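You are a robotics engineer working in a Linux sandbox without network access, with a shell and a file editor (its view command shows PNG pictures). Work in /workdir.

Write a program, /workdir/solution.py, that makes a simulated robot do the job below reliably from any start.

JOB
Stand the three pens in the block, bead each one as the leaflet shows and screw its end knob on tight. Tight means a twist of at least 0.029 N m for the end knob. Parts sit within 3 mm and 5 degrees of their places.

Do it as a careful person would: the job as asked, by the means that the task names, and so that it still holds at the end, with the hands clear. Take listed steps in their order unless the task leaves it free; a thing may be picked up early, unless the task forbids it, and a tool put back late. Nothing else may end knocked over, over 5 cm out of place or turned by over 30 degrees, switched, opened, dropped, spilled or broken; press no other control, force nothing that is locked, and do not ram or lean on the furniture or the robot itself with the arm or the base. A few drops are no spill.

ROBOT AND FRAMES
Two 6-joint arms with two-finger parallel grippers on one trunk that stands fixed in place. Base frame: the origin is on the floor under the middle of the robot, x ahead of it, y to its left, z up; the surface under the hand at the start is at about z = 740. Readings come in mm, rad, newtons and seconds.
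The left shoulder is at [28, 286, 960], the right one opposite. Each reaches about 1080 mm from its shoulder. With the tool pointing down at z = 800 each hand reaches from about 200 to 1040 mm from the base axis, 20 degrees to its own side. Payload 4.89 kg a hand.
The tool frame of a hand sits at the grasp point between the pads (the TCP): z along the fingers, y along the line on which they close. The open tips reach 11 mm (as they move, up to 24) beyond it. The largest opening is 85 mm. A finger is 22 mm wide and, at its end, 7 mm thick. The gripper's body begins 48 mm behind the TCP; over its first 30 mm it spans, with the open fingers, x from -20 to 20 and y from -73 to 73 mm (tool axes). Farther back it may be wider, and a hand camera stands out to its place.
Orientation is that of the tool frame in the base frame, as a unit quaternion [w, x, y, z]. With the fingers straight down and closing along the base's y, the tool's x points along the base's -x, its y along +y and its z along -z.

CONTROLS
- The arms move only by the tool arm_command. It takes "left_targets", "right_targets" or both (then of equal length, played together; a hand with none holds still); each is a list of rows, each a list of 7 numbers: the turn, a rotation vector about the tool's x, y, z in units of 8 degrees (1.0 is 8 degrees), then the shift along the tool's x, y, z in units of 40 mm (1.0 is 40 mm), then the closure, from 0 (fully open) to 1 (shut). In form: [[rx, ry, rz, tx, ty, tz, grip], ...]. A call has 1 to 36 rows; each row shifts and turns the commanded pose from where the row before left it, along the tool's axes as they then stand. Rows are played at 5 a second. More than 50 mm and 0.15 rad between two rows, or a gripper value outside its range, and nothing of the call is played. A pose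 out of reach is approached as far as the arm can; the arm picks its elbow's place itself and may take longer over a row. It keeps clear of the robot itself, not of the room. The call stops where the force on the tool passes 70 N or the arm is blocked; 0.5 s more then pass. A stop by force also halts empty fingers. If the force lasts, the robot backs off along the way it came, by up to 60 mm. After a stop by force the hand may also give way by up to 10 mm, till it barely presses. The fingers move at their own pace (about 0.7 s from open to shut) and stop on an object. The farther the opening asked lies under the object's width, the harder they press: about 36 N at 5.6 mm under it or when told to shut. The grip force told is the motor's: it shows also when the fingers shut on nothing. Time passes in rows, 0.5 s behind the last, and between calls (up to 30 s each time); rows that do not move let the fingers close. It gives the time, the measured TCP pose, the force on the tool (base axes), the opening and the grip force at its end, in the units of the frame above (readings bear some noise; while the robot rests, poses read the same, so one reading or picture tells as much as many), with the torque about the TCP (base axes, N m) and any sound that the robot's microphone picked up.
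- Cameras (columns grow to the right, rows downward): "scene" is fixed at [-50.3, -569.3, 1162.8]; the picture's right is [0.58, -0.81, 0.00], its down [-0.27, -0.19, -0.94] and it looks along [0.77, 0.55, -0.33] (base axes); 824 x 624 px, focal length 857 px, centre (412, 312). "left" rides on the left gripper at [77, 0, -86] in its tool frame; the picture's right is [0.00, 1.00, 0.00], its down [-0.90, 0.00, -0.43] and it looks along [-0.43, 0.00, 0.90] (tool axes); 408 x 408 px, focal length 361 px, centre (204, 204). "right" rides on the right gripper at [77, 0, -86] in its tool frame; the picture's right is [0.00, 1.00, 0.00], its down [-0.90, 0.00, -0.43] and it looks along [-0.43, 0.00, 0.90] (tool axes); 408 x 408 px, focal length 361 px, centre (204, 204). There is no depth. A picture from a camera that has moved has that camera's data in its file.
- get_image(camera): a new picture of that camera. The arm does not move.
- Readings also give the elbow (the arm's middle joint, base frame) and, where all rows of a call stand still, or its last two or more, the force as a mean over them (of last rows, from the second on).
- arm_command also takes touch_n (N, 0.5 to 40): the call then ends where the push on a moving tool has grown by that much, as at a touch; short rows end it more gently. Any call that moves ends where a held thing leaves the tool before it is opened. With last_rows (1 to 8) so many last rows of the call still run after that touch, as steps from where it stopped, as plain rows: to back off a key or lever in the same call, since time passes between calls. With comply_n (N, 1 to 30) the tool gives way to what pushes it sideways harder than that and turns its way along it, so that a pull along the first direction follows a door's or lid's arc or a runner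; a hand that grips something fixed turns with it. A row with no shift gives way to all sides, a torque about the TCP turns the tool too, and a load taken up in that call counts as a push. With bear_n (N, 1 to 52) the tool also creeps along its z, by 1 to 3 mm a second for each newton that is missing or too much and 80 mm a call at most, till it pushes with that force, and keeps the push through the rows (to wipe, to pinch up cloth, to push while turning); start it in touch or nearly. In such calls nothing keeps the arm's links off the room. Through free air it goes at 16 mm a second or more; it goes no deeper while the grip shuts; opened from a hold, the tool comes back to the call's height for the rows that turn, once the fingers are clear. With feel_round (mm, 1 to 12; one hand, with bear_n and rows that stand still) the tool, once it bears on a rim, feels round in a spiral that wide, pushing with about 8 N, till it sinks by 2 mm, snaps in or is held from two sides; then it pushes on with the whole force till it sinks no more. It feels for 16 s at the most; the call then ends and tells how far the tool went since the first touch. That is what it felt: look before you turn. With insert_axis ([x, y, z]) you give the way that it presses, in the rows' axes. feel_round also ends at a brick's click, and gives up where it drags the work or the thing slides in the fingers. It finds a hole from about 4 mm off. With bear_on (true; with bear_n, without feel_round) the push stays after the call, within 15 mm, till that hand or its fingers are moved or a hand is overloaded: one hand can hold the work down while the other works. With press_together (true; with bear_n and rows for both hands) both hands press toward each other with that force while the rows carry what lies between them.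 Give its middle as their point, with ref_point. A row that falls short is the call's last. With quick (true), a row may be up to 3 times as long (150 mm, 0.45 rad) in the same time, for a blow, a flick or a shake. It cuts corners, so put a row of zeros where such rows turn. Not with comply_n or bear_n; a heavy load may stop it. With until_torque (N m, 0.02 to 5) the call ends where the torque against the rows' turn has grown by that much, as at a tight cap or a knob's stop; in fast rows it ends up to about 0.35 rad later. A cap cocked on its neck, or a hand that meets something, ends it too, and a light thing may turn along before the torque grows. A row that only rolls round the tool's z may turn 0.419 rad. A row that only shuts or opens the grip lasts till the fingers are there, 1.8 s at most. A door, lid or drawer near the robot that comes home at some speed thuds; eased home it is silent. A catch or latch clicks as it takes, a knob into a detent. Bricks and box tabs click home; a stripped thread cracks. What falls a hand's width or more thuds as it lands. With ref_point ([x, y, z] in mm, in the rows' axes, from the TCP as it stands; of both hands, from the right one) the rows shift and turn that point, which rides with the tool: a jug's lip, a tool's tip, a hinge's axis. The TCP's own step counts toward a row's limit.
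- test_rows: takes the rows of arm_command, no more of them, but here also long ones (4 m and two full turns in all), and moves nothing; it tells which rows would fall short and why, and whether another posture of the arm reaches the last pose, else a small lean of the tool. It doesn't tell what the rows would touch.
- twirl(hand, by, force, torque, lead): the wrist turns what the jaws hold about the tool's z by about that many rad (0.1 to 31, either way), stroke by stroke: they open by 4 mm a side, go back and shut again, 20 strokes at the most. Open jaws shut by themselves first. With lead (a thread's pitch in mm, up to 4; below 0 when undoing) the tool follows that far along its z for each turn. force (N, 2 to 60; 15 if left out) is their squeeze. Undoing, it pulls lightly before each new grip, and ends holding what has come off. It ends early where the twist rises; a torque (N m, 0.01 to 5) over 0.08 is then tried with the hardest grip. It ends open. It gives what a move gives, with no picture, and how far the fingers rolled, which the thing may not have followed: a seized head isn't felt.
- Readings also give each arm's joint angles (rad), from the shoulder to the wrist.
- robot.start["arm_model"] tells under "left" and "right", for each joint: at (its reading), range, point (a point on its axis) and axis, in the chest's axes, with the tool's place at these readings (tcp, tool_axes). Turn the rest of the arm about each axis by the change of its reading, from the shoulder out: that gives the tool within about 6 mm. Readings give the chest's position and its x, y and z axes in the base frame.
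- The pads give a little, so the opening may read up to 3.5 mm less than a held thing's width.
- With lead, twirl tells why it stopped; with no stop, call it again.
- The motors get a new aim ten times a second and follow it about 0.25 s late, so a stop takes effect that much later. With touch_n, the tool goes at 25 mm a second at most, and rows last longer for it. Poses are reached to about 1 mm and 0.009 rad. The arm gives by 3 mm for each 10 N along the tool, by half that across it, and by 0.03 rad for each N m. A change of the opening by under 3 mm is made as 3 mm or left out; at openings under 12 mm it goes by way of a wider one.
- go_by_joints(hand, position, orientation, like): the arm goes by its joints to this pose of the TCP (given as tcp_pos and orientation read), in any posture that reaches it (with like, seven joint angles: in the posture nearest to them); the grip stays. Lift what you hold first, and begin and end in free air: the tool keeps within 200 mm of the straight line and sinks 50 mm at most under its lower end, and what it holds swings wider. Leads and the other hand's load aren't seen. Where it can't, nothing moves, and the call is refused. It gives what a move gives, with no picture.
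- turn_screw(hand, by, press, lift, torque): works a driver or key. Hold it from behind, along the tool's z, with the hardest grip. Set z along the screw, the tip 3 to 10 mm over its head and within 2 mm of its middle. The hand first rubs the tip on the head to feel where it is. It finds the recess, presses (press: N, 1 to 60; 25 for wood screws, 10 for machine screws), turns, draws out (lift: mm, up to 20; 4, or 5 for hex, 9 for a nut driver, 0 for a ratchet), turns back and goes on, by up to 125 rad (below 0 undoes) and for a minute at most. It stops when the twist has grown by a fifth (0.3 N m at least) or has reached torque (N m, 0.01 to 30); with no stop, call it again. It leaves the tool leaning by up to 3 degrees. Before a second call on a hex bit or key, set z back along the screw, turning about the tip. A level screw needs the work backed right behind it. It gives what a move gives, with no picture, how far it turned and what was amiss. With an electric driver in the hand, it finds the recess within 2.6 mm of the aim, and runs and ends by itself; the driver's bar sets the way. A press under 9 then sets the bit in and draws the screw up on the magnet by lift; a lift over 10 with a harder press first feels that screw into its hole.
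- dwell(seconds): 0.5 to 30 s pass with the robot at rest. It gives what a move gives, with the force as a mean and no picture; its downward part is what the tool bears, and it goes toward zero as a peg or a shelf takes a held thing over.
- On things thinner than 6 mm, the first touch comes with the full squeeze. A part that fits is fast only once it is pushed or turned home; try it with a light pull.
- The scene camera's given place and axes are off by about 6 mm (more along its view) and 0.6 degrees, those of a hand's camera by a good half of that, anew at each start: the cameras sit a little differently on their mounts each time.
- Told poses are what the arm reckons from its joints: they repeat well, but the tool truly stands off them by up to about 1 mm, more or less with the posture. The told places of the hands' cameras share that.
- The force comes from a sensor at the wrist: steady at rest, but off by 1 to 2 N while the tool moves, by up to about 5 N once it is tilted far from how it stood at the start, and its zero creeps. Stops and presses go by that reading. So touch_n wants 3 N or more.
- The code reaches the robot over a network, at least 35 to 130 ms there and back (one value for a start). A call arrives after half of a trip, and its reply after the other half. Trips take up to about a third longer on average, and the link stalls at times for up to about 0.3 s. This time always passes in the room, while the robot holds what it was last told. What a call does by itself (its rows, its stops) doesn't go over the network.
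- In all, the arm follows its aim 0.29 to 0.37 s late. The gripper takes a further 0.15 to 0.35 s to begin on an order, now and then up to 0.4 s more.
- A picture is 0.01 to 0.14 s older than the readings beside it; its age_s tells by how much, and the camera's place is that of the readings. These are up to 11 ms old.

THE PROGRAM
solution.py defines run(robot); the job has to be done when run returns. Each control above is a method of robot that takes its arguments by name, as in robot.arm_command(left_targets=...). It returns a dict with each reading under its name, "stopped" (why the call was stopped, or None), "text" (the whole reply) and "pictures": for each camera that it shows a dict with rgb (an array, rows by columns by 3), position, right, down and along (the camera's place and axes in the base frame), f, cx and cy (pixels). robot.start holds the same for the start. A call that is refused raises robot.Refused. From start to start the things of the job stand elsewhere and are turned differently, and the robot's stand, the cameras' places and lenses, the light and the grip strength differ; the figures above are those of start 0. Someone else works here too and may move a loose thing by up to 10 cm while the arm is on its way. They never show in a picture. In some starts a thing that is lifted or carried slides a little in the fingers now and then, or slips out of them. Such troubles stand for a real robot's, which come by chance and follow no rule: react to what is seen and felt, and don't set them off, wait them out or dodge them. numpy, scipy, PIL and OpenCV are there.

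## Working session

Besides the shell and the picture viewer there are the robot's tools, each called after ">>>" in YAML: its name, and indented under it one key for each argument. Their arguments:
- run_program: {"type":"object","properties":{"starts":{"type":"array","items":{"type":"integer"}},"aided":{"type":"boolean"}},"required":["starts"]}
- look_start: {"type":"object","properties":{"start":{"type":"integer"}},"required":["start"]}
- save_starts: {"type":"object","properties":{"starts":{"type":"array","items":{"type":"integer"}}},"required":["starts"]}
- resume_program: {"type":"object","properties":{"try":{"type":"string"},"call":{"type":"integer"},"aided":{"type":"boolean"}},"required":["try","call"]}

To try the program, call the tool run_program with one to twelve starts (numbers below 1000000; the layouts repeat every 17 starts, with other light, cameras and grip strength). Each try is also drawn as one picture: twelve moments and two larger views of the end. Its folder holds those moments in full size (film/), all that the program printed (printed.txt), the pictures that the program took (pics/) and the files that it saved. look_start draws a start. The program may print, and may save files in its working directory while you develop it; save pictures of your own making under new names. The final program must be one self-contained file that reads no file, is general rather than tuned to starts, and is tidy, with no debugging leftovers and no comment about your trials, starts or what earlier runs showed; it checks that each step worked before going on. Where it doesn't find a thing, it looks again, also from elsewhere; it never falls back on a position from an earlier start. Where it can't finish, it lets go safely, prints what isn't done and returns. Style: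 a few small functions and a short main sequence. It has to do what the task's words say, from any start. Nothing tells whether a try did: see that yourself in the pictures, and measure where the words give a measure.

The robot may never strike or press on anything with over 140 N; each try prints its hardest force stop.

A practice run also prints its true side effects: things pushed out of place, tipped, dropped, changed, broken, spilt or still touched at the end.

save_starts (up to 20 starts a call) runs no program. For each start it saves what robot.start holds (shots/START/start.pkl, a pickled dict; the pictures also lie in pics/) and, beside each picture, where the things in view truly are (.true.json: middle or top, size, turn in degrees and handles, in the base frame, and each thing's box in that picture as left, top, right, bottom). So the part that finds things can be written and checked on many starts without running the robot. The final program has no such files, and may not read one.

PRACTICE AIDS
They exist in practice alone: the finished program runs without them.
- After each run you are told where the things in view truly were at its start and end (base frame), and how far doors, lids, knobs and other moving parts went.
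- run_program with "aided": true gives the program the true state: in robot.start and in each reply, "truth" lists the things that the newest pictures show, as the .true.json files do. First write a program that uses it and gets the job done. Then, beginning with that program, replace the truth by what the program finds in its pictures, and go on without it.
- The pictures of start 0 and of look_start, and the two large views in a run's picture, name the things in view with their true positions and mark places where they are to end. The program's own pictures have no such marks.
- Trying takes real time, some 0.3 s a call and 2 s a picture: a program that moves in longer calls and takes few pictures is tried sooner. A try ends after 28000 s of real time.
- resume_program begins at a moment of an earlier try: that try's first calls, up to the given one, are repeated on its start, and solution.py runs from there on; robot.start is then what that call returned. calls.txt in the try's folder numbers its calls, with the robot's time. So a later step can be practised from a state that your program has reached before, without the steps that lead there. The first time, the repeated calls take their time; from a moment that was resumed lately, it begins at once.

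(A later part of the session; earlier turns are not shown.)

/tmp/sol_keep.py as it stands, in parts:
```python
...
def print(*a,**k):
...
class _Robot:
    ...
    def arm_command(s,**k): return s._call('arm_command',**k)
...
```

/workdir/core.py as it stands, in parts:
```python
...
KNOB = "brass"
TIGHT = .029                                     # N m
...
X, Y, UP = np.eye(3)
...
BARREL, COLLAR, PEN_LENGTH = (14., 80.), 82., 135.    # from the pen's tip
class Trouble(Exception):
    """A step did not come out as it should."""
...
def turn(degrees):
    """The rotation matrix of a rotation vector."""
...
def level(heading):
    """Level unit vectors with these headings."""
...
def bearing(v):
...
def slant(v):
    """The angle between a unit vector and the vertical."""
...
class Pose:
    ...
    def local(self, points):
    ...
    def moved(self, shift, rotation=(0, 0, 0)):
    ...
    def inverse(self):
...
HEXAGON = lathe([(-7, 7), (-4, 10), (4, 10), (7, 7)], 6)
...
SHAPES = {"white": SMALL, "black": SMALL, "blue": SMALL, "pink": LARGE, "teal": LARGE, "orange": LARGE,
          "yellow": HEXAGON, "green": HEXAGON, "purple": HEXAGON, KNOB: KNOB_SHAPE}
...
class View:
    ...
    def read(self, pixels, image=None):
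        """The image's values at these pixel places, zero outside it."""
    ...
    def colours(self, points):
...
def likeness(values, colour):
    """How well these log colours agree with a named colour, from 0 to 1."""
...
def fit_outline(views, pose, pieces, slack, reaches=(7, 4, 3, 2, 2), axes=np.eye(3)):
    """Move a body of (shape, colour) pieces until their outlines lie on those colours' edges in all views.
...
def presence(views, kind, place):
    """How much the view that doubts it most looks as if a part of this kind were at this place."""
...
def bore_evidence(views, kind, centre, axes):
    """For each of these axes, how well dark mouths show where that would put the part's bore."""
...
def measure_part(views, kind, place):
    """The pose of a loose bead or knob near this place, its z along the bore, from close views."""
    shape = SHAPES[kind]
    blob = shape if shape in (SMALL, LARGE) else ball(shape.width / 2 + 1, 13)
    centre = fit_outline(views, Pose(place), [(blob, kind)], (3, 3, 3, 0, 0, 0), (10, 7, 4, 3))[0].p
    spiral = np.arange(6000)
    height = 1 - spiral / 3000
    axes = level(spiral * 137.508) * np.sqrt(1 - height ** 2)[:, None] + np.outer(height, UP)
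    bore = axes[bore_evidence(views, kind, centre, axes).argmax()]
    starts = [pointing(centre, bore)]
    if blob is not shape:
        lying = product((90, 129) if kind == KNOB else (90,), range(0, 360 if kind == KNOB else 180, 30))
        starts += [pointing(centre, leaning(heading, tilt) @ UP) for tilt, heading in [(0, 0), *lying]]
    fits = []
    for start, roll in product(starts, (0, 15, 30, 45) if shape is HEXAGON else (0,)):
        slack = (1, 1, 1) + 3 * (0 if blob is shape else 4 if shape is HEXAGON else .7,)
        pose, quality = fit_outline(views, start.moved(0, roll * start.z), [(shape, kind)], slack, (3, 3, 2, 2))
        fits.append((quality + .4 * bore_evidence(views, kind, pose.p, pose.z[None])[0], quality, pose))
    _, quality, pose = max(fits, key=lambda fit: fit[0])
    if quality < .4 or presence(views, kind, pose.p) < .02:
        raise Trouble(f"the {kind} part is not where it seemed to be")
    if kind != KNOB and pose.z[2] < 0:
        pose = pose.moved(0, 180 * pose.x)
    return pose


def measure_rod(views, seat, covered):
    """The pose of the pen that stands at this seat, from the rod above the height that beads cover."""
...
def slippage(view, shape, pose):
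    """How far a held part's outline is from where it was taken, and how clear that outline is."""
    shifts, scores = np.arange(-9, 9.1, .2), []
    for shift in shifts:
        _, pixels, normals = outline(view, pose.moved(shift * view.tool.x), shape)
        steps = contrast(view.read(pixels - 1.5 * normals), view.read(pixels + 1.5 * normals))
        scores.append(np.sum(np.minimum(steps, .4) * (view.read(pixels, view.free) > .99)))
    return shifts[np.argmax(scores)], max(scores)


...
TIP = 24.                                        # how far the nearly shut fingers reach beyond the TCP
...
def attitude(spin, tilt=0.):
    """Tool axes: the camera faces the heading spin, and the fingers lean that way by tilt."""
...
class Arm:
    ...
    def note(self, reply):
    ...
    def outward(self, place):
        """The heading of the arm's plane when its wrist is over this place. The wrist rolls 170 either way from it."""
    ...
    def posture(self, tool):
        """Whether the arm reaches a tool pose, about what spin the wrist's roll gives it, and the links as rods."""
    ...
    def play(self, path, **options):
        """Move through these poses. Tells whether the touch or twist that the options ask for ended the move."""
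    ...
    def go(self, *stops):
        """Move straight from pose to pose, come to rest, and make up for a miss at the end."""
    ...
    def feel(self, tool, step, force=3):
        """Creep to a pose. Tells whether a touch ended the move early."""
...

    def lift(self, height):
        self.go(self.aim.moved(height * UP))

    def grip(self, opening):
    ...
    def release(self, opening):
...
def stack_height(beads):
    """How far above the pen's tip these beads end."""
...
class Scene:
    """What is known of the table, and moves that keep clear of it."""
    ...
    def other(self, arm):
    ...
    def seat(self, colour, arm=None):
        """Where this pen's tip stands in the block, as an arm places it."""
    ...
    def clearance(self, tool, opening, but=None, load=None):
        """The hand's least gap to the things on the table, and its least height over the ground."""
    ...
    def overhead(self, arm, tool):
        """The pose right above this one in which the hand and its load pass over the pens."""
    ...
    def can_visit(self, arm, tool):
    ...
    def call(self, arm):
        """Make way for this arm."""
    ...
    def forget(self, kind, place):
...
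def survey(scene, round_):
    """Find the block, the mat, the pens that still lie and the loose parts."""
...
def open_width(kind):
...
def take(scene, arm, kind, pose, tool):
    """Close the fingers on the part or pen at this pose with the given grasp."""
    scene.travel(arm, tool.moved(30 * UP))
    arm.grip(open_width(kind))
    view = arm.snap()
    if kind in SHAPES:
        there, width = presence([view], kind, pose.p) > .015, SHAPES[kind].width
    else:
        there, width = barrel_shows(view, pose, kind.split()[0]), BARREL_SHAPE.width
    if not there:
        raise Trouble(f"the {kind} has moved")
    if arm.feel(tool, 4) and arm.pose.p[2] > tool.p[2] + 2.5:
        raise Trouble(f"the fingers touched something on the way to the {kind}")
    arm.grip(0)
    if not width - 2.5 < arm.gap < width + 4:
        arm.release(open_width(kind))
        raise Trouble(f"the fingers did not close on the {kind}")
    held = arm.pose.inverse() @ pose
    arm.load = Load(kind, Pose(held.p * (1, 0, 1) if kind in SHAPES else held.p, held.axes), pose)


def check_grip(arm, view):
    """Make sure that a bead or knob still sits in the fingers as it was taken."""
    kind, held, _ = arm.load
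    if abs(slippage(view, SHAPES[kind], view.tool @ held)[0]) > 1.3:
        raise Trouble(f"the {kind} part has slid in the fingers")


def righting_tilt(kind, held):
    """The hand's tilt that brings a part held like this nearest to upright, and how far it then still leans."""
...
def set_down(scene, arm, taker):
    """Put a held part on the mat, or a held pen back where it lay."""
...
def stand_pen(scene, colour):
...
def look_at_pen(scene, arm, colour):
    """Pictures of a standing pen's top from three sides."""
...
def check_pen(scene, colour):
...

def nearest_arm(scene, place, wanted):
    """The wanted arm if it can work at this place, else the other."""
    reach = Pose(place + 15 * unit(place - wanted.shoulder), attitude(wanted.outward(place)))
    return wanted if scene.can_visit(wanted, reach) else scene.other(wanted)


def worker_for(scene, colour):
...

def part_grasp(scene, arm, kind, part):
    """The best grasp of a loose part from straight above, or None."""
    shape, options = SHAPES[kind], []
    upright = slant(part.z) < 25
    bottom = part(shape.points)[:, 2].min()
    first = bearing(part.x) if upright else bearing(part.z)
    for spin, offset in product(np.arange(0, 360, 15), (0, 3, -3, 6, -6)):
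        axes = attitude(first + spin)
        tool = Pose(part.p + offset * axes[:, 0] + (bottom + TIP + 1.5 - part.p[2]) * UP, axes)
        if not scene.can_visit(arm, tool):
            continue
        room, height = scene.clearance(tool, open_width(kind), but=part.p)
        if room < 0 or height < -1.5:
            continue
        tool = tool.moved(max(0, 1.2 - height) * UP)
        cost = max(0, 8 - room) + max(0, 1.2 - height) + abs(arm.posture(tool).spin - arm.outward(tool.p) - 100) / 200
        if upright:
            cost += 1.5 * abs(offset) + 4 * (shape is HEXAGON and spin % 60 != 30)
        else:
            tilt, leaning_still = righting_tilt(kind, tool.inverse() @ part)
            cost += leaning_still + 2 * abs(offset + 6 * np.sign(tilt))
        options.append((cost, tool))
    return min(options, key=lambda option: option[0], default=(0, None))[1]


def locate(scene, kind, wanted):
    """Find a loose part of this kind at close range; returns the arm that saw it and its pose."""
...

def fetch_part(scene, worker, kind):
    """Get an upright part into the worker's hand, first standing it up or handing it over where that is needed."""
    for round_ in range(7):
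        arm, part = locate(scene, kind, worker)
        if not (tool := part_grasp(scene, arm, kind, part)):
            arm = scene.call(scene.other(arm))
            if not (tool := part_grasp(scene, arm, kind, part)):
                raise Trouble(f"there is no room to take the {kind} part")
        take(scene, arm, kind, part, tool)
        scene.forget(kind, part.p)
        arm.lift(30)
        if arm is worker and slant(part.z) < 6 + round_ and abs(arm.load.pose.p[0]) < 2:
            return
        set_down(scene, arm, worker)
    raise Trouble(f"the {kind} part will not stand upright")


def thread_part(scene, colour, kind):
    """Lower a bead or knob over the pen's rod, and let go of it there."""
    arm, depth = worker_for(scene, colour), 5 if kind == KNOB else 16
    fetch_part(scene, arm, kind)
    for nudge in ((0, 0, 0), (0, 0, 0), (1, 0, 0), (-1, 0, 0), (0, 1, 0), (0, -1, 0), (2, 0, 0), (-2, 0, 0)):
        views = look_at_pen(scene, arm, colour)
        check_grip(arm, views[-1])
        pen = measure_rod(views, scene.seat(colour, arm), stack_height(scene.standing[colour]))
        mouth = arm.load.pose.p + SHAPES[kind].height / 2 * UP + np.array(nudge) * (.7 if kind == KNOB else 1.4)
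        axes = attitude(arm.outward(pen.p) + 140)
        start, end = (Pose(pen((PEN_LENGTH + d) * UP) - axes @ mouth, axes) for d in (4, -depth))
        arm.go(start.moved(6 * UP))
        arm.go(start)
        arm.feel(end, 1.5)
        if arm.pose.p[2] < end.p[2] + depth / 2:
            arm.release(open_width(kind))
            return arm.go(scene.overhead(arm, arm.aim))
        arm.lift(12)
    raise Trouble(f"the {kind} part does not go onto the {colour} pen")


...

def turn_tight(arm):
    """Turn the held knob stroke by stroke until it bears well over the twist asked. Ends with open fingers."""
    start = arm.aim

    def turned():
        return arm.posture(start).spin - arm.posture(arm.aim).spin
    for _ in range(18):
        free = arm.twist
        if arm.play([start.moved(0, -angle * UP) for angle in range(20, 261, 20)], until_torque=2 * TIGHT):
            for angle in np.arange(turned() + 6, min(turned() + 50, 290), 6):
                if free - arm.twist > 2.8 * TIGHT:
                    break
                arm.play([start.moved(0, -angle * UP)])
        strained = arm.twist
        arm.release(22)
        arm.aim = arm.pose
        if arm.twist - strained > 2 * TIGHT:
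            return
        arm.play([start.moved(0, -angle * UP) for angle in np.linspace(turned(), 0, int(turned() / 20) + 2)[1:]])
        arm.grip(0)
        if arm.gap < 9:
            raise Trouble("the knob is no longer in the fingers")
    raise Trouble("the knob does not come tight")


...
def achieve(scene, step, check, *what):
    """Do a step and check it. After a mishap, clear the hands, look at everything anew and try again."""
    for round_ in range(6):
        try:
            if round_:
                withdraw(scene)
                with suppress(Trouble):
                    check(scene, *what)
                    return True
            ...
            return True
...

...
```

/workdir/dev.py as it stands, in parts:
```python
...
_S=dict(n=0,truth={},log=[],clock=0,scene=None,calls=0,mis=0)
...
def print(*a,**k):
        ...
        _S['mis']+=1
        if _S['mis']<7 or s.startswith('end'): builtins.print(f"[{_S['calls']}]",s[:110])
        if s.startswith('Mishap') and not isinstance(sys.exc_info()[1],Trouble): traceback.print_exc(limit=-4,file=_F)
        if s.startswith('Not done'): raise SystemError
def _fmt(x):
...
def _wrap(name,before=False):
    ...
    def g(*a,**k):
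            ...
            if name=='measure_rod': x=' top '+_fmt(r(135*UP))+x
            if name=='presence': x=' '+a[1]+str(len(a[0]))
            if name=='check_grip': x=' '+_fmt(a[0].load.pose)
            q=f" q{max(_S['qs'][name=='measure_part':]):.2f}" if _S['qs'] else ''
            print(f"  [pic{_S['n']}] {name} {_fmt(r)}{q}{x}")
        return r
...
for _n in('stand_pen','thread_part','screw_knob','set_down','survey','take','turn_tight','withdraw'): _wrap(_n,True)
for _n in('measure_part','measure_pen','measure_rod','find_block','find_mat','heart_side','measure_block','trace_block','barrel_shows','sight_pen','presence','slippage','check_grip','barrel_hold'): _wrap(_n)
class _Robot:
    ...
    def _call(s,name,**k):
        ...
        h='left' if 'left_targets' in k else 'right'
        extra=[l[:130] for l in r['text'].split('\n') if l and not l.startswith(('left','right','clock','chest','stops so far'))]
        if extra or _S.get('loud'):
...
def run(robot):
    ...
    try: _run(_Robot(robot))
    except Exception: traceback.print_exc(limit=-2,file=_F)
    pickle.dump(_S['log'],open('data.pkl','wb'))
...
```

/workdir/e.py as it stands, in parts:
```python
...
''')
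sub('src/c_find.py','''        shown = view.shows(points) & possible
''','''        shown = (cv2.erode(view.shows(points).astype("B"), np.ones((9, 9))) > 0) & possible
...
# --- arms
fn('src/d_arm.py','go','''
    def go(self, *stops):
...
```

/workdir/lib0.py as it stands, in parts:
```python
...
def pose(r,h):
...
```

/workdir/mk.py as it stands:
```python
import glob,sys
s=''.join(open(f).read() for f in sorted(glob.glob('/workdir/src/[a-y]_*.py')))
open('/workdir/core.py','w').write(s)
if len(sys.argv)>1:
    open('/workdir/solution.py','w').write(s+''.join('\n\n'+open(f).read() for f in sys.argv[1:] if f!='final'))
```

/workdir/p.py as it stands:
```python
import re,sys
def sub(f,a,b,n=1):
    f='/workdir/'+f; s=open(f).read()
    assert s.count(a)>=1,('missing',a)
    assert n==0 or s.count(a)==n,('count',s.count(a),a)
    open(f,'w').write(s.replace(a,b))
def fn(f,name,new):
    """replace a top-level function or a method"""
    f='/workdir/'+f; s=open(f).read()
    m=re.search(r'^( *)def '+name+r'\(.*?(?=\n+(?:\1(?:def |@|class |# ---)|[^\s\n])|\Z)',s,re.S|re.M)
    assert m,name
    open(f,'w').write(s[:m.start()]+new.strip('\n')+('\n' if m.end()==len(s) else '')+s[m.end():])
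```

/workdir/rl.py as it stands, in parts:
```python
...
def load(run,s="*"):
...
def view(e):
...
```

```bash
cd /workdir && cat > x1.py <<'E'
def run(robot):
    scene=Scene(robot); survey(scene,0); stand_pen(scene,'pink'); check_pen(scene,'pink')
    arm=worker_for(scene,'pink'); fetch_part(scene,arm,KNOB)
    views=look_at_pen(scene,arm,'pink'); pen=measure_rod(views,scene.seat('pink',arm),COLLAR)
    mouth=arm.load.pose.p+7*UP; axes=attitude(arm.outward(pen.p)+140)
    at=lambda d,n=(0,0,0): Pose(pen((PEN_LENGTH+d)*UP)-axes@(mouth+n),axes)
    arm.go(at(10)); base=arm.pose
    def raw(d,n=1,still=0,**o):
        rows=[[0,0,0,*(base.axes.T@np.array(d,float)/40/n),1]]*n+[[0,0,0,0,0,0,1]]*still
        r=robot.arm_command(**{arm.name+'_targets':[[float(x) for x in q] for q in rows]},**o); arm.note(r); return r
    c=np.zeros(3)
    for d,n,still in [((0,0,0),1,0),((0,0,0),1,2),((0,0,0),1,2),((.3,0,0),1,2),((.3,0,0),1,2),((.3,0,0),1,2),((-.9,0,0),1,2),((0,.3,0),1,2),((0,.3,0),1,2),((0,-.6,0),1,2),
          ((0,0,2),1,2),((0,0,2),1,2),((0,0,-2),1,2),((0,0,-2),1,2),((0,0,6),4,2),((0,0,-6),4,2),((0,0,6),4,2),((0,0,-6),4,2),((0,0,6),4,0),((0,0,0),1,2),((0,0,-6),4,0),((0,0,0),1,2),((0,0,20),1,2),((0,0,-20),1,2),((0,0,20),1,2),((0,0,-20),1,2)]:
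        raw(d,n,still); c+=d
        print(d,n,still,np.round(arm.pose.p-base.p-c,1).tolist())
    out=[]
    for nx,ny in [(0,0),(0,0),(.5,0),(-.5,0),(0,.5),(0,-.5),(1,0),(-1,0),(0,1),(0,-1),(.7,.7),(.7,-.7),(-.7,.7),(-.7,-.7),(1.5,0),(-1.5,0),(0,1.5),(0,-1.5),(0,0),(0,0)]:
        n=np.array([nx,ny,0.]); arm.go(at(4,n)); a=at(0).local(arm.pose.p); t=arm.feel(at(-5,n),1.5); b=at(0).local(arm.pose.p)
        print('peck',nx,ny,np.round(a[:2],1).tolist(),np.round(b,1).tolist(),t); arm.lift(9)
    views=look_at_pen(scene,arm,'pink'); print(measure_rod(views,scene.seat('pink',arm),COLLAR)(135*UP)-pen(135*UP))
E
python mk.py x1.py
```

```text
(no output)
```

>>> run_program:
  starts: [0]

```text
start 0: the program crashed; ended at 367 s after 189 calls; force stops 0; side effects: pen knob2 is still touched; picture: runs/020_start0/film.png
truly, at the start (base frame, mm): pen block middle [653.0, -18.0, 763.0], turned 166.0 degrees; beadable pen middle [674.0, 267.0, 761.0], turned -95.0 degrees; small bead middle [631.0, -261.0, 755.0], turned -70.0 degrees; large bead middle [495.0, -174.0, 757.0], turned 115.0 degrees; hexagon bead middle [581.0, -282.0, 755.0], turned 91.0 degrees; beadable pen middle [669.0, 214.0, 761.0], turned -95.0 degrees; hexagon bead middle [651.0, -120.0, 755.0], turned -128.0 degrees; large bead middle [581.0, -222.0, 757.0], turned 91.0 degrees; small bead middle [495.0, -213.0, 755.0], turned -108.0 degrees; beadable pen middle [679.0, 319.0, 761.0], turned -95.0 degrees; large bead middle [516.0, -273.0, 757.0], turned 33.0 degrees; small bead middle [567.0, -90.0, 748.0], turned 106.0 degrees; hexagon bead middle [494.0, -128.0, 755.0], turned -160.0 degrees; end knob middle [460.0, -163.0, 755.0], turned 91.0 degrees; end knob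 middle [461.0, -223.0, 755.0], turned 91.0 degrees; end knob middle [461.0, -283.0, 755.0], turned 91.0 degrees
truly, at the end (base frame, mm): pen block middle [653.0, -18.0, 763.0], turned 165.0 degrees; beadable pen middle [708.0, -30.0, 840.0], turned -169.0 degrees; small bead middle [631.0, -261.0, 755.0], turned -70.0 degrees; large bead middle [495.0, -174.0, 757.0], turned 115.0 degrees; hexagon bead middle [581.0, -282.0, 755.0], turned 91.0 degrees; beadable pen middle [669.0, 215.0, 761.0], turned -95.0 degrees; hexagon bead middle [651.0, -120.0, 755.0], turned -128.0 degrees; large bead middle [581.0, -222.0, 757.0], turned 91.0 degrees; small bead middle [495.0, -213.0, 755.0], turned -108.0 degrees; beadable pen middle [679.0, 319.0, 761.0], turned -95.0 degrees; large bead middle [516.0, -273.0, 757.0], turned 33.0 degrees; small bead middle [567.0, -90.0, 748.0], turned 106.0 degrees; hexagon bead middle [494.0, -128.0, 755.0], turned -160.0 degrees; end knob middle [460.0, -163.0, 755.0], turned 91.0 degrees; end knob middle [461.0, -223.0, 755.0], turned 91.0 degrees; end knob middle [702.0, -24.0, 910.0], turned 119.0 degrees
(0, 0, 0) 1 0 [-0.1, 0.0, -0.1]
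(0, 0, 0) 1 2 [-0.1, 0.0, -0.1]
(0, 0, 0) 1 2 [-0.1, 0.0, -0.1]
(0.3, 0, 0) 1 2 [-0.4, 0.0, -0.1]
(0.3, 0, 0) 1 2 [-0.7, 0.0, -0.1]
(0.3, 0, 0) 1 2 [0.2, 0.0, 0.1]
(-0.9, 0, 0) 1 2 [-0.2, 0.2, 0.0]
(0, 0.3, 0) 1 2 [-0.2, -0.1, -0.1]
(0, 0.3, 0) 1 2 [-0.1, -0.4, -0.1]
(0, -0.6, 0) 1 2 [-0.2, 0.2, -0.1]
(0, 0, 2) 1 2 [-0.2, 0.3, 0.2]
(0, 0, 2) 1 2 [-0.2, 0.4, 0.2]
(0, 0, -2) 1 2 [-0.1, 0.2, 0.0]
(0, 0, -2) 1 2 [0.0, 0.3, 0.1]
(0, 0, 6) 4 2 [-0.3, 0.5, 0.3]
(0, 0, -6) 4 2 [-0.4, 0.4, 0.0]
(0, 0, 6) 4 2 [-0.3, 0.2, -0.4]
(0, 0, -6) 4 2 [-0.5, 0.3, 0.2]
(0, 0, 6) 4 0 [0.0, 0.6, -0.3]
(0, 0, 0) 1 2 [-0.1, 0.4, -0.3]
(0, 0, -6) 4 0 [0.2, 0.5, -0.5]
(0, 0, 0) 1 2 [0.1, 0.5, -0.5]
(0, 0, 20) 1 2 [0.0, 0.6, 0.0]
(0, 0, -20) 1 2 [0.2, 0.6, -0.3]
(0, 0, 20) 1 2 [-0.6, 0.2, -0.2]
(0, 0, -20) 1 2 [-0.2, 0.1, -0.2]
peck 0 0 [0.3, 0.4] [0.4, 0.4, 3.8] False
peck 0 0 [0.2, 0.5] [0.1, -0.3, 3.6] True
peck 0.5 0 [-0.2, -0.2] [-0.3, -0.2, 3.6] False
peck -0.5 0 [-0.4, -0.2] [0.2, -0.1, 3.7] True
peck 0 0.5 [0.4, 0.2] [0.6, -0.2, 3.5] True
peck 0 -0.5 [0.5, -0.2] [-0.2, 0.4, 3.6] True
peck 1 0 [-0.9, -0.1] [-0.9, 0.1, 3.5] True
peck -1 0 [0.5, -0.1] [0.5, -0.1, 3.7] True
peck 0 1 [0.5, -1.0] [0.7, -0.9, 3.5] True
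peck 0 -1 [-0.3, 0.5] [-0.1, 0.3, 3.7] False
peck 0.7 0.7 [-0.8, -0.2] [-0.7, -0.5, 3.7] True
peck 0.7 -0.7 [-1.3, 0.6] [-0.8, 0.3, 3.7] True
peck -0.7 0.7 [0.7, -0.1] [0.5, -0.2, 3.7] True
peck -0.7 -0.7 [0.5, 0.5] [0.3, 0.2, 3.6] True
peck 1.5 0 [-0.1, -0.0] [-1.2, -0.2, 3.7] True
peck -1.5 0 [1.0, -0.3] [1.2, 0.0, 3.7] False
peck 0 1.5 [-0.1, -1.3] [-0.1, -1.0, 3.6] True
peck 0 -1.5 [-0.2, 0.9] [-0.1, 0.6, 3.8] True
peck 0 0 [0.2, 0.6] [0.2, 0.5, 3.8] True
peck 0 0 [-0.5, 0.1] [-0.1, -0.0, 3.7] True
Traceback (most recent call last):
  File "solution.py", line 1302, in run
    views=look_at_pen(scene,arm,'pink'); print(measure_rod(views,scene.seat('pink',arm),COLLAR)(135*UP)-pen(135*UP))
                                               ~~~~~~~~~~~^^^^^^^^^^^^^^^^^^^^^^^^^^^^^^^^^^^^^
  File "solution.py", line 555, in measure_rod
    raise Trouble("no pen is seen seated in the hole")
<run_path>.Trouble: no pen is seen seated in the hole
```

```bash
cd /workdir && cat > t4.py <<'E'
from rl import *
import core,re,sys
core.presence=lambda *a:1
rng=np.random.default_rng(0)
def ev(views,kind,pose):
    p,q=fit_outline(views,pose,[(SHAPES[kind],kind)],(.4,.4,.4,0,0,0),(5,5,5))
    like=min(likeness(v.colours(pose.p+.3*SHAPES[kind].width*level(np.arange(0,360,30))@v.told.axes.T),kind).mean() for v in views)
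    return q,like
R={}
for s in (1,2,3,4):
    D=load(19,s); L=open(f'runs/019_start{s}/log.txt').read().split('\n'); n=0
    for i,l in enumerate(L):
        m=re.search(r'\[pic(\d+)\] presence (\w+) 3 ([\d.]+)',l)
        if not m: continue
        k,kind=int(m[1]),m[2]
        m2=re.search(r'measure_part P\((\[.*?\])',L[i+1])
        if m2: P=np.array(eval(m2[1]))
        elif kind=='white': P=np.array({1:(553,-325,748.),4:(464,-124,748.)}[s])
        else: continue
        vs=[view(D[k-j]) for j in (2,1,0)]
        try: pose=measure_part(vs,kind,P)
        except Trouble: print('fail',s,k,kind); continue
        sets=[('3',vs)]
        if i+3<len(L) and ' take ' in L[i+2] and not 'green 1 0.000' in L[i+3]: sets.append(('1',[view(D[k+1])]))
        for name,V in sets:
            R.setdefault((kind,name,'pos'),[]).append(ev(V,kind,pose))
            for d in (4,8,15,25,30,35):
                q=pose.moved(d*level(rng.uniform(0,360)))
                if name=='3':
                    try: q=measure_part(V,kind,q.p) if kind=='white' and d>20 else q
                    except Trouble: pass
                    if np.linalg.norm(q.p-pose.p)<3: continue
                R.setdefault((kind,name,'neg'),[]).append(ev(V,kind,q))
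for k in sorted(R):
    a=np.array(R[k])
    if k[2]=='pos': print(k,len(a),'min',a.min(0).round(2))
    else: print('      neg',len(a),'max q with like>.1',a[a[:,1]>.1,0].max(initial=0).round(2),'max q',a[:,0].max().round(2))
E
time python t4.py
```

```text
      neg 12 max q with like>.1 0.86 max q 0.86
('black', '1', 'pos') 2 min [0.97 0.85]
      neg 24 max q with like>.1 0.97 max q 0.97
('black', '3', 'pos') 4 min [0.84 0.71]
      neg 12 max q with like>.1 0.91 max q 0.91
('blue', '1', 'pos') 2 min [0.95 0.78]
      neg 24 max q with like>.1 0.96 max q 0.96
('blue', '3', 'pos') 4 min [0.8  0.77]
      neg 78 max q with like>.1 0.86 max q 0.86
('brass', '1', 'pos') 13 min [0.59 0.52]
      neg 150 max q with like>.1 0.86 max q 0.86
('brass', '3', 'pos') 25 min [0.47 0.57]
      neg 36 max q with like>.1 0.88 max q 0.88
('green', '1', 'pos') 6 min [0.82 0.8 ]
      neg 54 max q with like>.1 0.86 max q 0.86
('green', '3', 'pos') 9 min [0.65 0.63]
      neg 18 max q with like>.1 0.91 max q 0.91
('orange', '1', 'pos') 3 min [0.95 0.93]
      neg 30 max q with like>.1 0.94 max q 0.94
('orange', '3', 'pos') 5 min [0.84 0.82]
      neg 12 max q with like>.1 0.86 max q 0.86
('pink', '1', 'pos') 2 min [0.92 0.66]
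      neg 24 max q with like>.1 0.89 max q 0.89
('pink', '3', 'pos') 4 min [0.73 0.76]
      neg 18 max q with like>.1 0.81 max q 0.81
('purple', '1', 'pos') 3 min [0.81 0.93]
      neg 30 max q with like>.1 0.86 max q 0.86
('purple', '3', 'pos') 5 min [0.77 0.74]
      neg 18 max q with like>.1 0.95 max q 0.95
('teal', '1', 'pos') 3 min [0.91 0.88]
      neg 30 max q with like>.1 0.88 max q 0.88
('teal', '3', 'pos') 5 min [0.87 0.74]
      neg 30 max q with like>.1 0.76 max q 0.76
('white', '1', 'pos') 5 min [0.82 0.51]
      neg 102 max q with like>.1 0.88 max q 0.88
('white', '3', 'pos') 17 min [0.6  0.58]
      neg 18 max q with like>.1 0.66 max q 0.66
('yellow', '1', 'pos') 3 min [0.69 0.75]
      neg 30 max q with like>.1 0.91 max q 0.91
('yellow', '3', 'pos') 5 min [0.74 0.78]
real	0m25.774s
user	0m24.332s
sys	0m0.422s
```

```bash
cd /workdir && python - <<'E'
from p import *
sub('t4.py',"    return q,like","    return q*(np.linalg.norm(p.p-pose.p)<2.5),like,np.linalg.norm(p.p-pose.p)")
sub('t4.py',"'min',a.min(0).round(2)","'min',a.min(0).round(2)[:2],'shift',a[:,2].max().round(1)")
sub('t4.py',"(4,8,15,25,30,35)","(6,8,12,15,25,30,35,40)")
E
python t4.py | paste - - | cut -c1-150
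```

```text
      neg 16 max q with like>.1 0.19 max q 0.19	('black', '1', 'pos') 2 min [0.97 0.85] shift 0.2
      neg 32 max q with like>.1 0.21 max q 0.21	('black', '3', 'pos') 4 min [0.84 0.71] shift 0.0
      neg 16 max q with like>.1 0.16 max q 0.16	('blue', '1', 'pos') 2 min [0.95 0.78] shift 0.2
      neg 32 max q with like>.1 0.14 max q 0.14	('blue', '3', 'pos') 4 min [0.8  0.77] shift 0.0
      neg 104 max q with like>.1 0.29 max q 0.29	('brass', '1', 'pos') 13 min [0.59 0.52] shift 0.5
      neg 200 max q with like>.1 0.15 max q 0.15	('brass', '3', 'pos') 25 min [0.47 0.57] shift 0.1
      neg 48 max q with like>.1 0.35 max q 0.35	('green', '1', 'pos') 6 min [0.82 0.8 ] shift 0.5
      neg 72 max q with like>.1 0.26 max q 0.26	('green', '3', 'pos') 9 min [0.65 0.63] shift 0.0
      neg 24 max q with like>.1 0.14 max q 0.14	('orange', '1', 'pos') 3 min [0.95 0.93] shift 0.2
      neg 40 max q with like>.1 0.13 max q 0.13	('orange', '3', 'pos') 5 min [0.84 0.82] shift 0.0
      neg 16 max q with like>.1 0.24 max q 0.24	('pink', '1', 'pos') 2 min [0.92 0.66] shift 0.3
      neg 32 max q with like>.1 0.23 max q 0.26	('pink', '3', 'pos') 4 min [0.73 0.76] shift 0.0
      neg 24 max q with like>.1 0.31 max q 0.31	('purple', '1', 'pos') 3 min [0.81 0.93] shift 0.4
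      neg 40 max q with like>.1 0.28 max q 0.28	('purple', '3', 'pos') 5 min [0.77 0.74] shift 0.0
      neg 24 max q with like>.1 0.12 max q 0.12	('teal', '1', 'pos') 3 min [0.91 0.88] shift 0.4
      neg 40 max q with like>.1 0.11 max q 0.11	('teal', '3', 'pos') 5 min [0.87 0.74] shift 0.0
      neg 40 max q with like>.1 0.38 max q 0.38	('white', '1', 'pos') 5 min [0.82 0.51] shift 0.6
      neg 136 max q with like>.1 0.33 max q 0.33	('white', '3', 'pos') 17 min [0.6  0.58] shift 0.1
      neg 24 max q with like>.1 0.31 max q 0.31	('yellow', '1', 'pos') 3 min [0.69 0.75] shift 0.5
      neg 40 max q with like>.1 0.21 max q 0.21	('yellow', '3', 'pos') 5 min [0.74 0.78] shift 0.0
```

```bash
cd /workdir && python - <<'E'
from p import *
fn('src/c_find.py','presence','''
def part_shows(views, kind, pose):
    """Whether the outline and the colour of a part are seen at this pose. White is the table's colour too."""
    fit, quality = fit_outline(views, pose, [(SHAPES[kind], kind)], (.4, .4, .4, 0, 0, 0), (5, 5, 5))
    ring = .3 * SHAPES[kind].width * level(np.arange(0, 360, 30))
    like = min(likeness(view.colours(pose.p + ring @ view.told.axes.T), kind).mean() for view in views)
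    return np.linalg.norm(fit.p - pose.p) < 2 and like > .25 and quality > (.45 if kind == "white" else .3)
''')
sub('src/c_find.py','''        fits.append((quality + .4 * bore_evidence(views, kind, pose.p, pose.z[None])[0], quality, pose))
    _, quality, pose = max(fits, key=lambda fit: fit[0])
    if quality < .4 or presence(views, kind, pose.p) < .02:
''','''        fits.append((quality + .4 * bore_evidence(views, kind, pose.p, pose.z[None])[0], pose))
    pose = max(fits, key=lambda fit: fit[0])[1]
    if not part_shows(views, kind, pose):
''')
sub('src/c_find.py','''    """How far a held part's outline is from where it was taken, and how clear that outline is."""''','''    """How far a held part's outline is from where it was taken."""''')
sub('src/c_find.py',"    return shifts[np.argmax(scores)], max(scores)","    return shifts[np.argmax(scores)]")
sub('src/e_job.py',"presence([view], kind, pose.p) > .015, SHAPES[kind].width","part_shows([view], kind, pose), SHAPES[kind].width")
sub('src/e_job.py','''    if abs(slippage(view, SHAPES[kind], view.tool @ held)[0]) > 1.3:
''','''    if abs(slippage(view, SHAPES[kind], view.tool @ held)) > 2:
''')
sub('src/d_arm.py','''    def lift(self, height):''','''    def roll(self, angle, **options):
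        """Turn the tool about its own axis, clockwise as seen from the wrist."""
        steps = np.linspace(0, angle, int(abs(angle) / 21) + 2)[1:]
        return self.play([self.aim @ Pose((0, 0, 0), turn(step * UP)) for step in steps], **options)

    def lift(self, height):''')
fn('src/e_job.py','turn_tight','''
def turn_tight(arm):
    """Turn the held knob stroke by stroke until it bears well over the twist asked. Ends with open fingers."""
    first = arm.posture(arm.pose).spin

    def turned():
        return first - arm.posture(arm.pose).spin
    for _ in range(20):
        free = arm.twist
        resisted = arm.roll(260, until_torque=1.7 * TIGHT)
        last = min(turned() + 45, 285)
        while resisted and turned() < last and arm.twist - free < 2.8 * TIGHT:
            arm.roll(6)
        strained = arm.twist
        arm.release(22)
        if resisted and strained - arm.twist > 2 * TIGHT:
            return
        arm.roll(-turned())
        arm.grip(0)
        if arm.gap < 9:
            raise Trouble("the knob is no longer in the fingers")
    raise Trouble("the knob does not come tight")
''')
fn('src/e_job.py','thread_part','''
def peck(arm, pen, mouth, depth):
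    """Lower a point of the held part along the rod till it touches. Tells how far below the rod's top it came."""
    axes = attitude(arm.outward(pen.p) + 140)
    top = Pose(pen(PEN_LENGTH * UP) - axes @ mouth, axes)
    above = top.moved(8 * UP)
    arm.go(arm.aim.moved(max(0, above.p[2] - arm.aim.p[2]) * UP), above, top.moved(5 * UP))
    arm.feel(top.moved(-depth * pen.z), 1.5)
    return top.p[2] - arm.pose.p[2]


def thread_part(scene, colour, kind):
    """Lower a bead or knob over the pen's rod, and let go of it there."""
    arm = worker_for(scene, colour)
    fetch_part(scene, arm, kind)
    mouth = arm.load.pose.p + SHAPES[kind].height / 2 * UP
    for _ in range(2):
        views = look_at_pen(scene, arm, colour)
        check_grip(arm, views[-1])
        pen = measure_rod(views, scene.seat(colour, arm), stack_height(scene.standing[colour]))
        depth, enough, nudges = 16, 7, 1.3 * NUDGES[:5]
        if kind == KNOB:                         # it goes on only a little deeper than where its rim meets the rod
            depth, enough, nudges = 8, max(-2, peck(arm, pen, mouth + 2.6 * Y, 4)) + 2, .6 * NUDGES
        for nudge in nudges:
            if peck(arm, pen, mouth + nudge, depth) > enough:
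                arm.release(open_width(kind))
                return arm.go(scene.overhead(arm, arm.aim))
        arm.lift(12)
    raise Trouble(f"the {kind} part does not go onto the {colour} pen")
''')
sub('src/e_job.py','''def nearest_arm(scene, place, wanted):''','''NUDGES = np.array([0 * X, X, -X, Y, -Y, 0 * X, 2 * X, -2 * X])


def nearest_arm(scene, place, wanted):''')
fn('src/e_job.py','part_grasp','''
def part_grasp(scene, arm, kind, part, tilts):
    """The best grasp of a loose part from above with one of these tilts of the hand, or None."""
    shape, options = SHAPES[kind], []
    upright = slant(part.z) < 25
    depth = TIP + 1.5 - (part.p[2] - part(shape.points)[:, 2].min())
    for tilt, spin, offset in product(tilts, np.arange(0, 360, 15), (0, 3, -3, 6, -6)):
        axes = attitude(bearing(part.x if upright else part.z) + spin, tilt)
        tool = Pose(part.p - axes @ (offset, 0, depth), axes)
        if not scene.can_visit(arm, tool):
            continue
        room, height = scene.clearance(tool, open_width(kind), but=part.p)
        tool = tool.moved(max(0, 1.2 - height) * UP)
        if room < 0 or tool.local(part.p)[2] > TIP - 2.8:
            continue
        cost = max(0, 8 - room) + max(0, 1.2 - height) + abs(arm.posture(tool).spin - arm.outward(tool.p) - 100) / 200
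        if upright:
            cost += 1.5 * abs(offset) + 4 * (shape is HEXAGON and spin % 60 != 30)
        else:
            righting, leaning_still = righting_tilt(kind, tool.inverse() @ part)
            cost += leaning_still + 2 * abs(offset - 6 * np.sign(righting))
        options.append((cost, tool))
    return min(options, key=lambda option: option[0], default=(0, None))[1]
''')
fn('src/e_job.py','fetch_part','''
def fetch_part(scene, worker, kind):
    """Get an upright part into the worker's hand, first standing it up or handing it over where that is needed."""
    for round_ in range(7):
        looker, part = locate(scene, kind, worker)
        for tilts, arm in product(((0,), (20, -20)), (looker, scene.other(looker))):
            if tool := part_grasp(scene, arm, kind, part, tilts):
                break
        else:
            raise Trouble(f"there is no room to take the {kind} part")
        take(scene, scene.call(arm), kind, part, tool)
        scene.forget(kind, part.p)
        arm.lift(30)
        if arm is worker and slant(-arm.load.pose.z) < 6 + round_ and abs(arm.load.pose.p[0]) < 2:
            return
        set_down(scene, arm, worker)
    raise Trouble(f"the {kind} part will not stand upright")
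''')
sub('src/e_job.py',"    for round_ in range(6):\n        try:","    for round_ in range(10):\n        try:")
sub('dev.py',"'presence',","'part_shows','peck',",1) if "'sight_pen','presence'," in open('dev.py').read() else None
s=open('dev.py').read()
s=s.replace("""    if name=='presence':
        def g(*a):
            r=f(*a); print(f"  [pic{_S['n']}] presence {a[1]} {len(a[0])} {r:.3f}"); return r
""","""    if name=='part_shows':
        def g(*a):
            r=f(*a); print(f"  [pic{_S['n']}] shows {a[1]} {len(a[0])} {r} q{_S['qs'][-1]:.2f}"); return r
""")
s=s.replace("if _S['mis']<7 or","if _S['mis']<9 or").replace("        if s.startswith('Not done'): raise SystemError","        if s.startswith('Not done') or _S['mis']>25: raise SystemExit")
s=s.replace("    except Exception: traceback.print_exc(limit=-2,file=_F)","    except BaseException: traceback.print_exc(limit=-2,file=_F)")
s=s.replace("extra=[l[:130] for l in","extra=[l.replace('stopped in row ','').replace(' hand): the','')[:60] for l in")
open('dev.py','w').write(s)
E
grep -n "part_shows" dev.py; python - <<'E'
import sys; sys.path.insert(0,'/workdir')
import subprocess; subprocess.run(['python','/workdir/mk.py','dev.py'])
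from core import *
# sign check: old offset was along +x of tool from the part; new is part's place in the tool
print(attitude(0)[:,0], attitude(0,20)[:,2])
a=Pose((0,0,0),attitude(30)); print(bearing(-(a@Pose((0,0,0),turn(10*UP))).x))
E
```

```text
44:    if name=='part_shows':
57:for _n in('measure_part','measure_pen','measure_rod','find_block','find_mat','heart_side','measure_block','trace_block','barrel_shows','sight_pen','part_shows','peck','slippage','check_grip','barrel_hold'): _wrap(_n)
[-1.  0.  0.] [ 3.42020143e-01 -2.09426937e-17 -9.39692621e-01]
19.999999999999996
```

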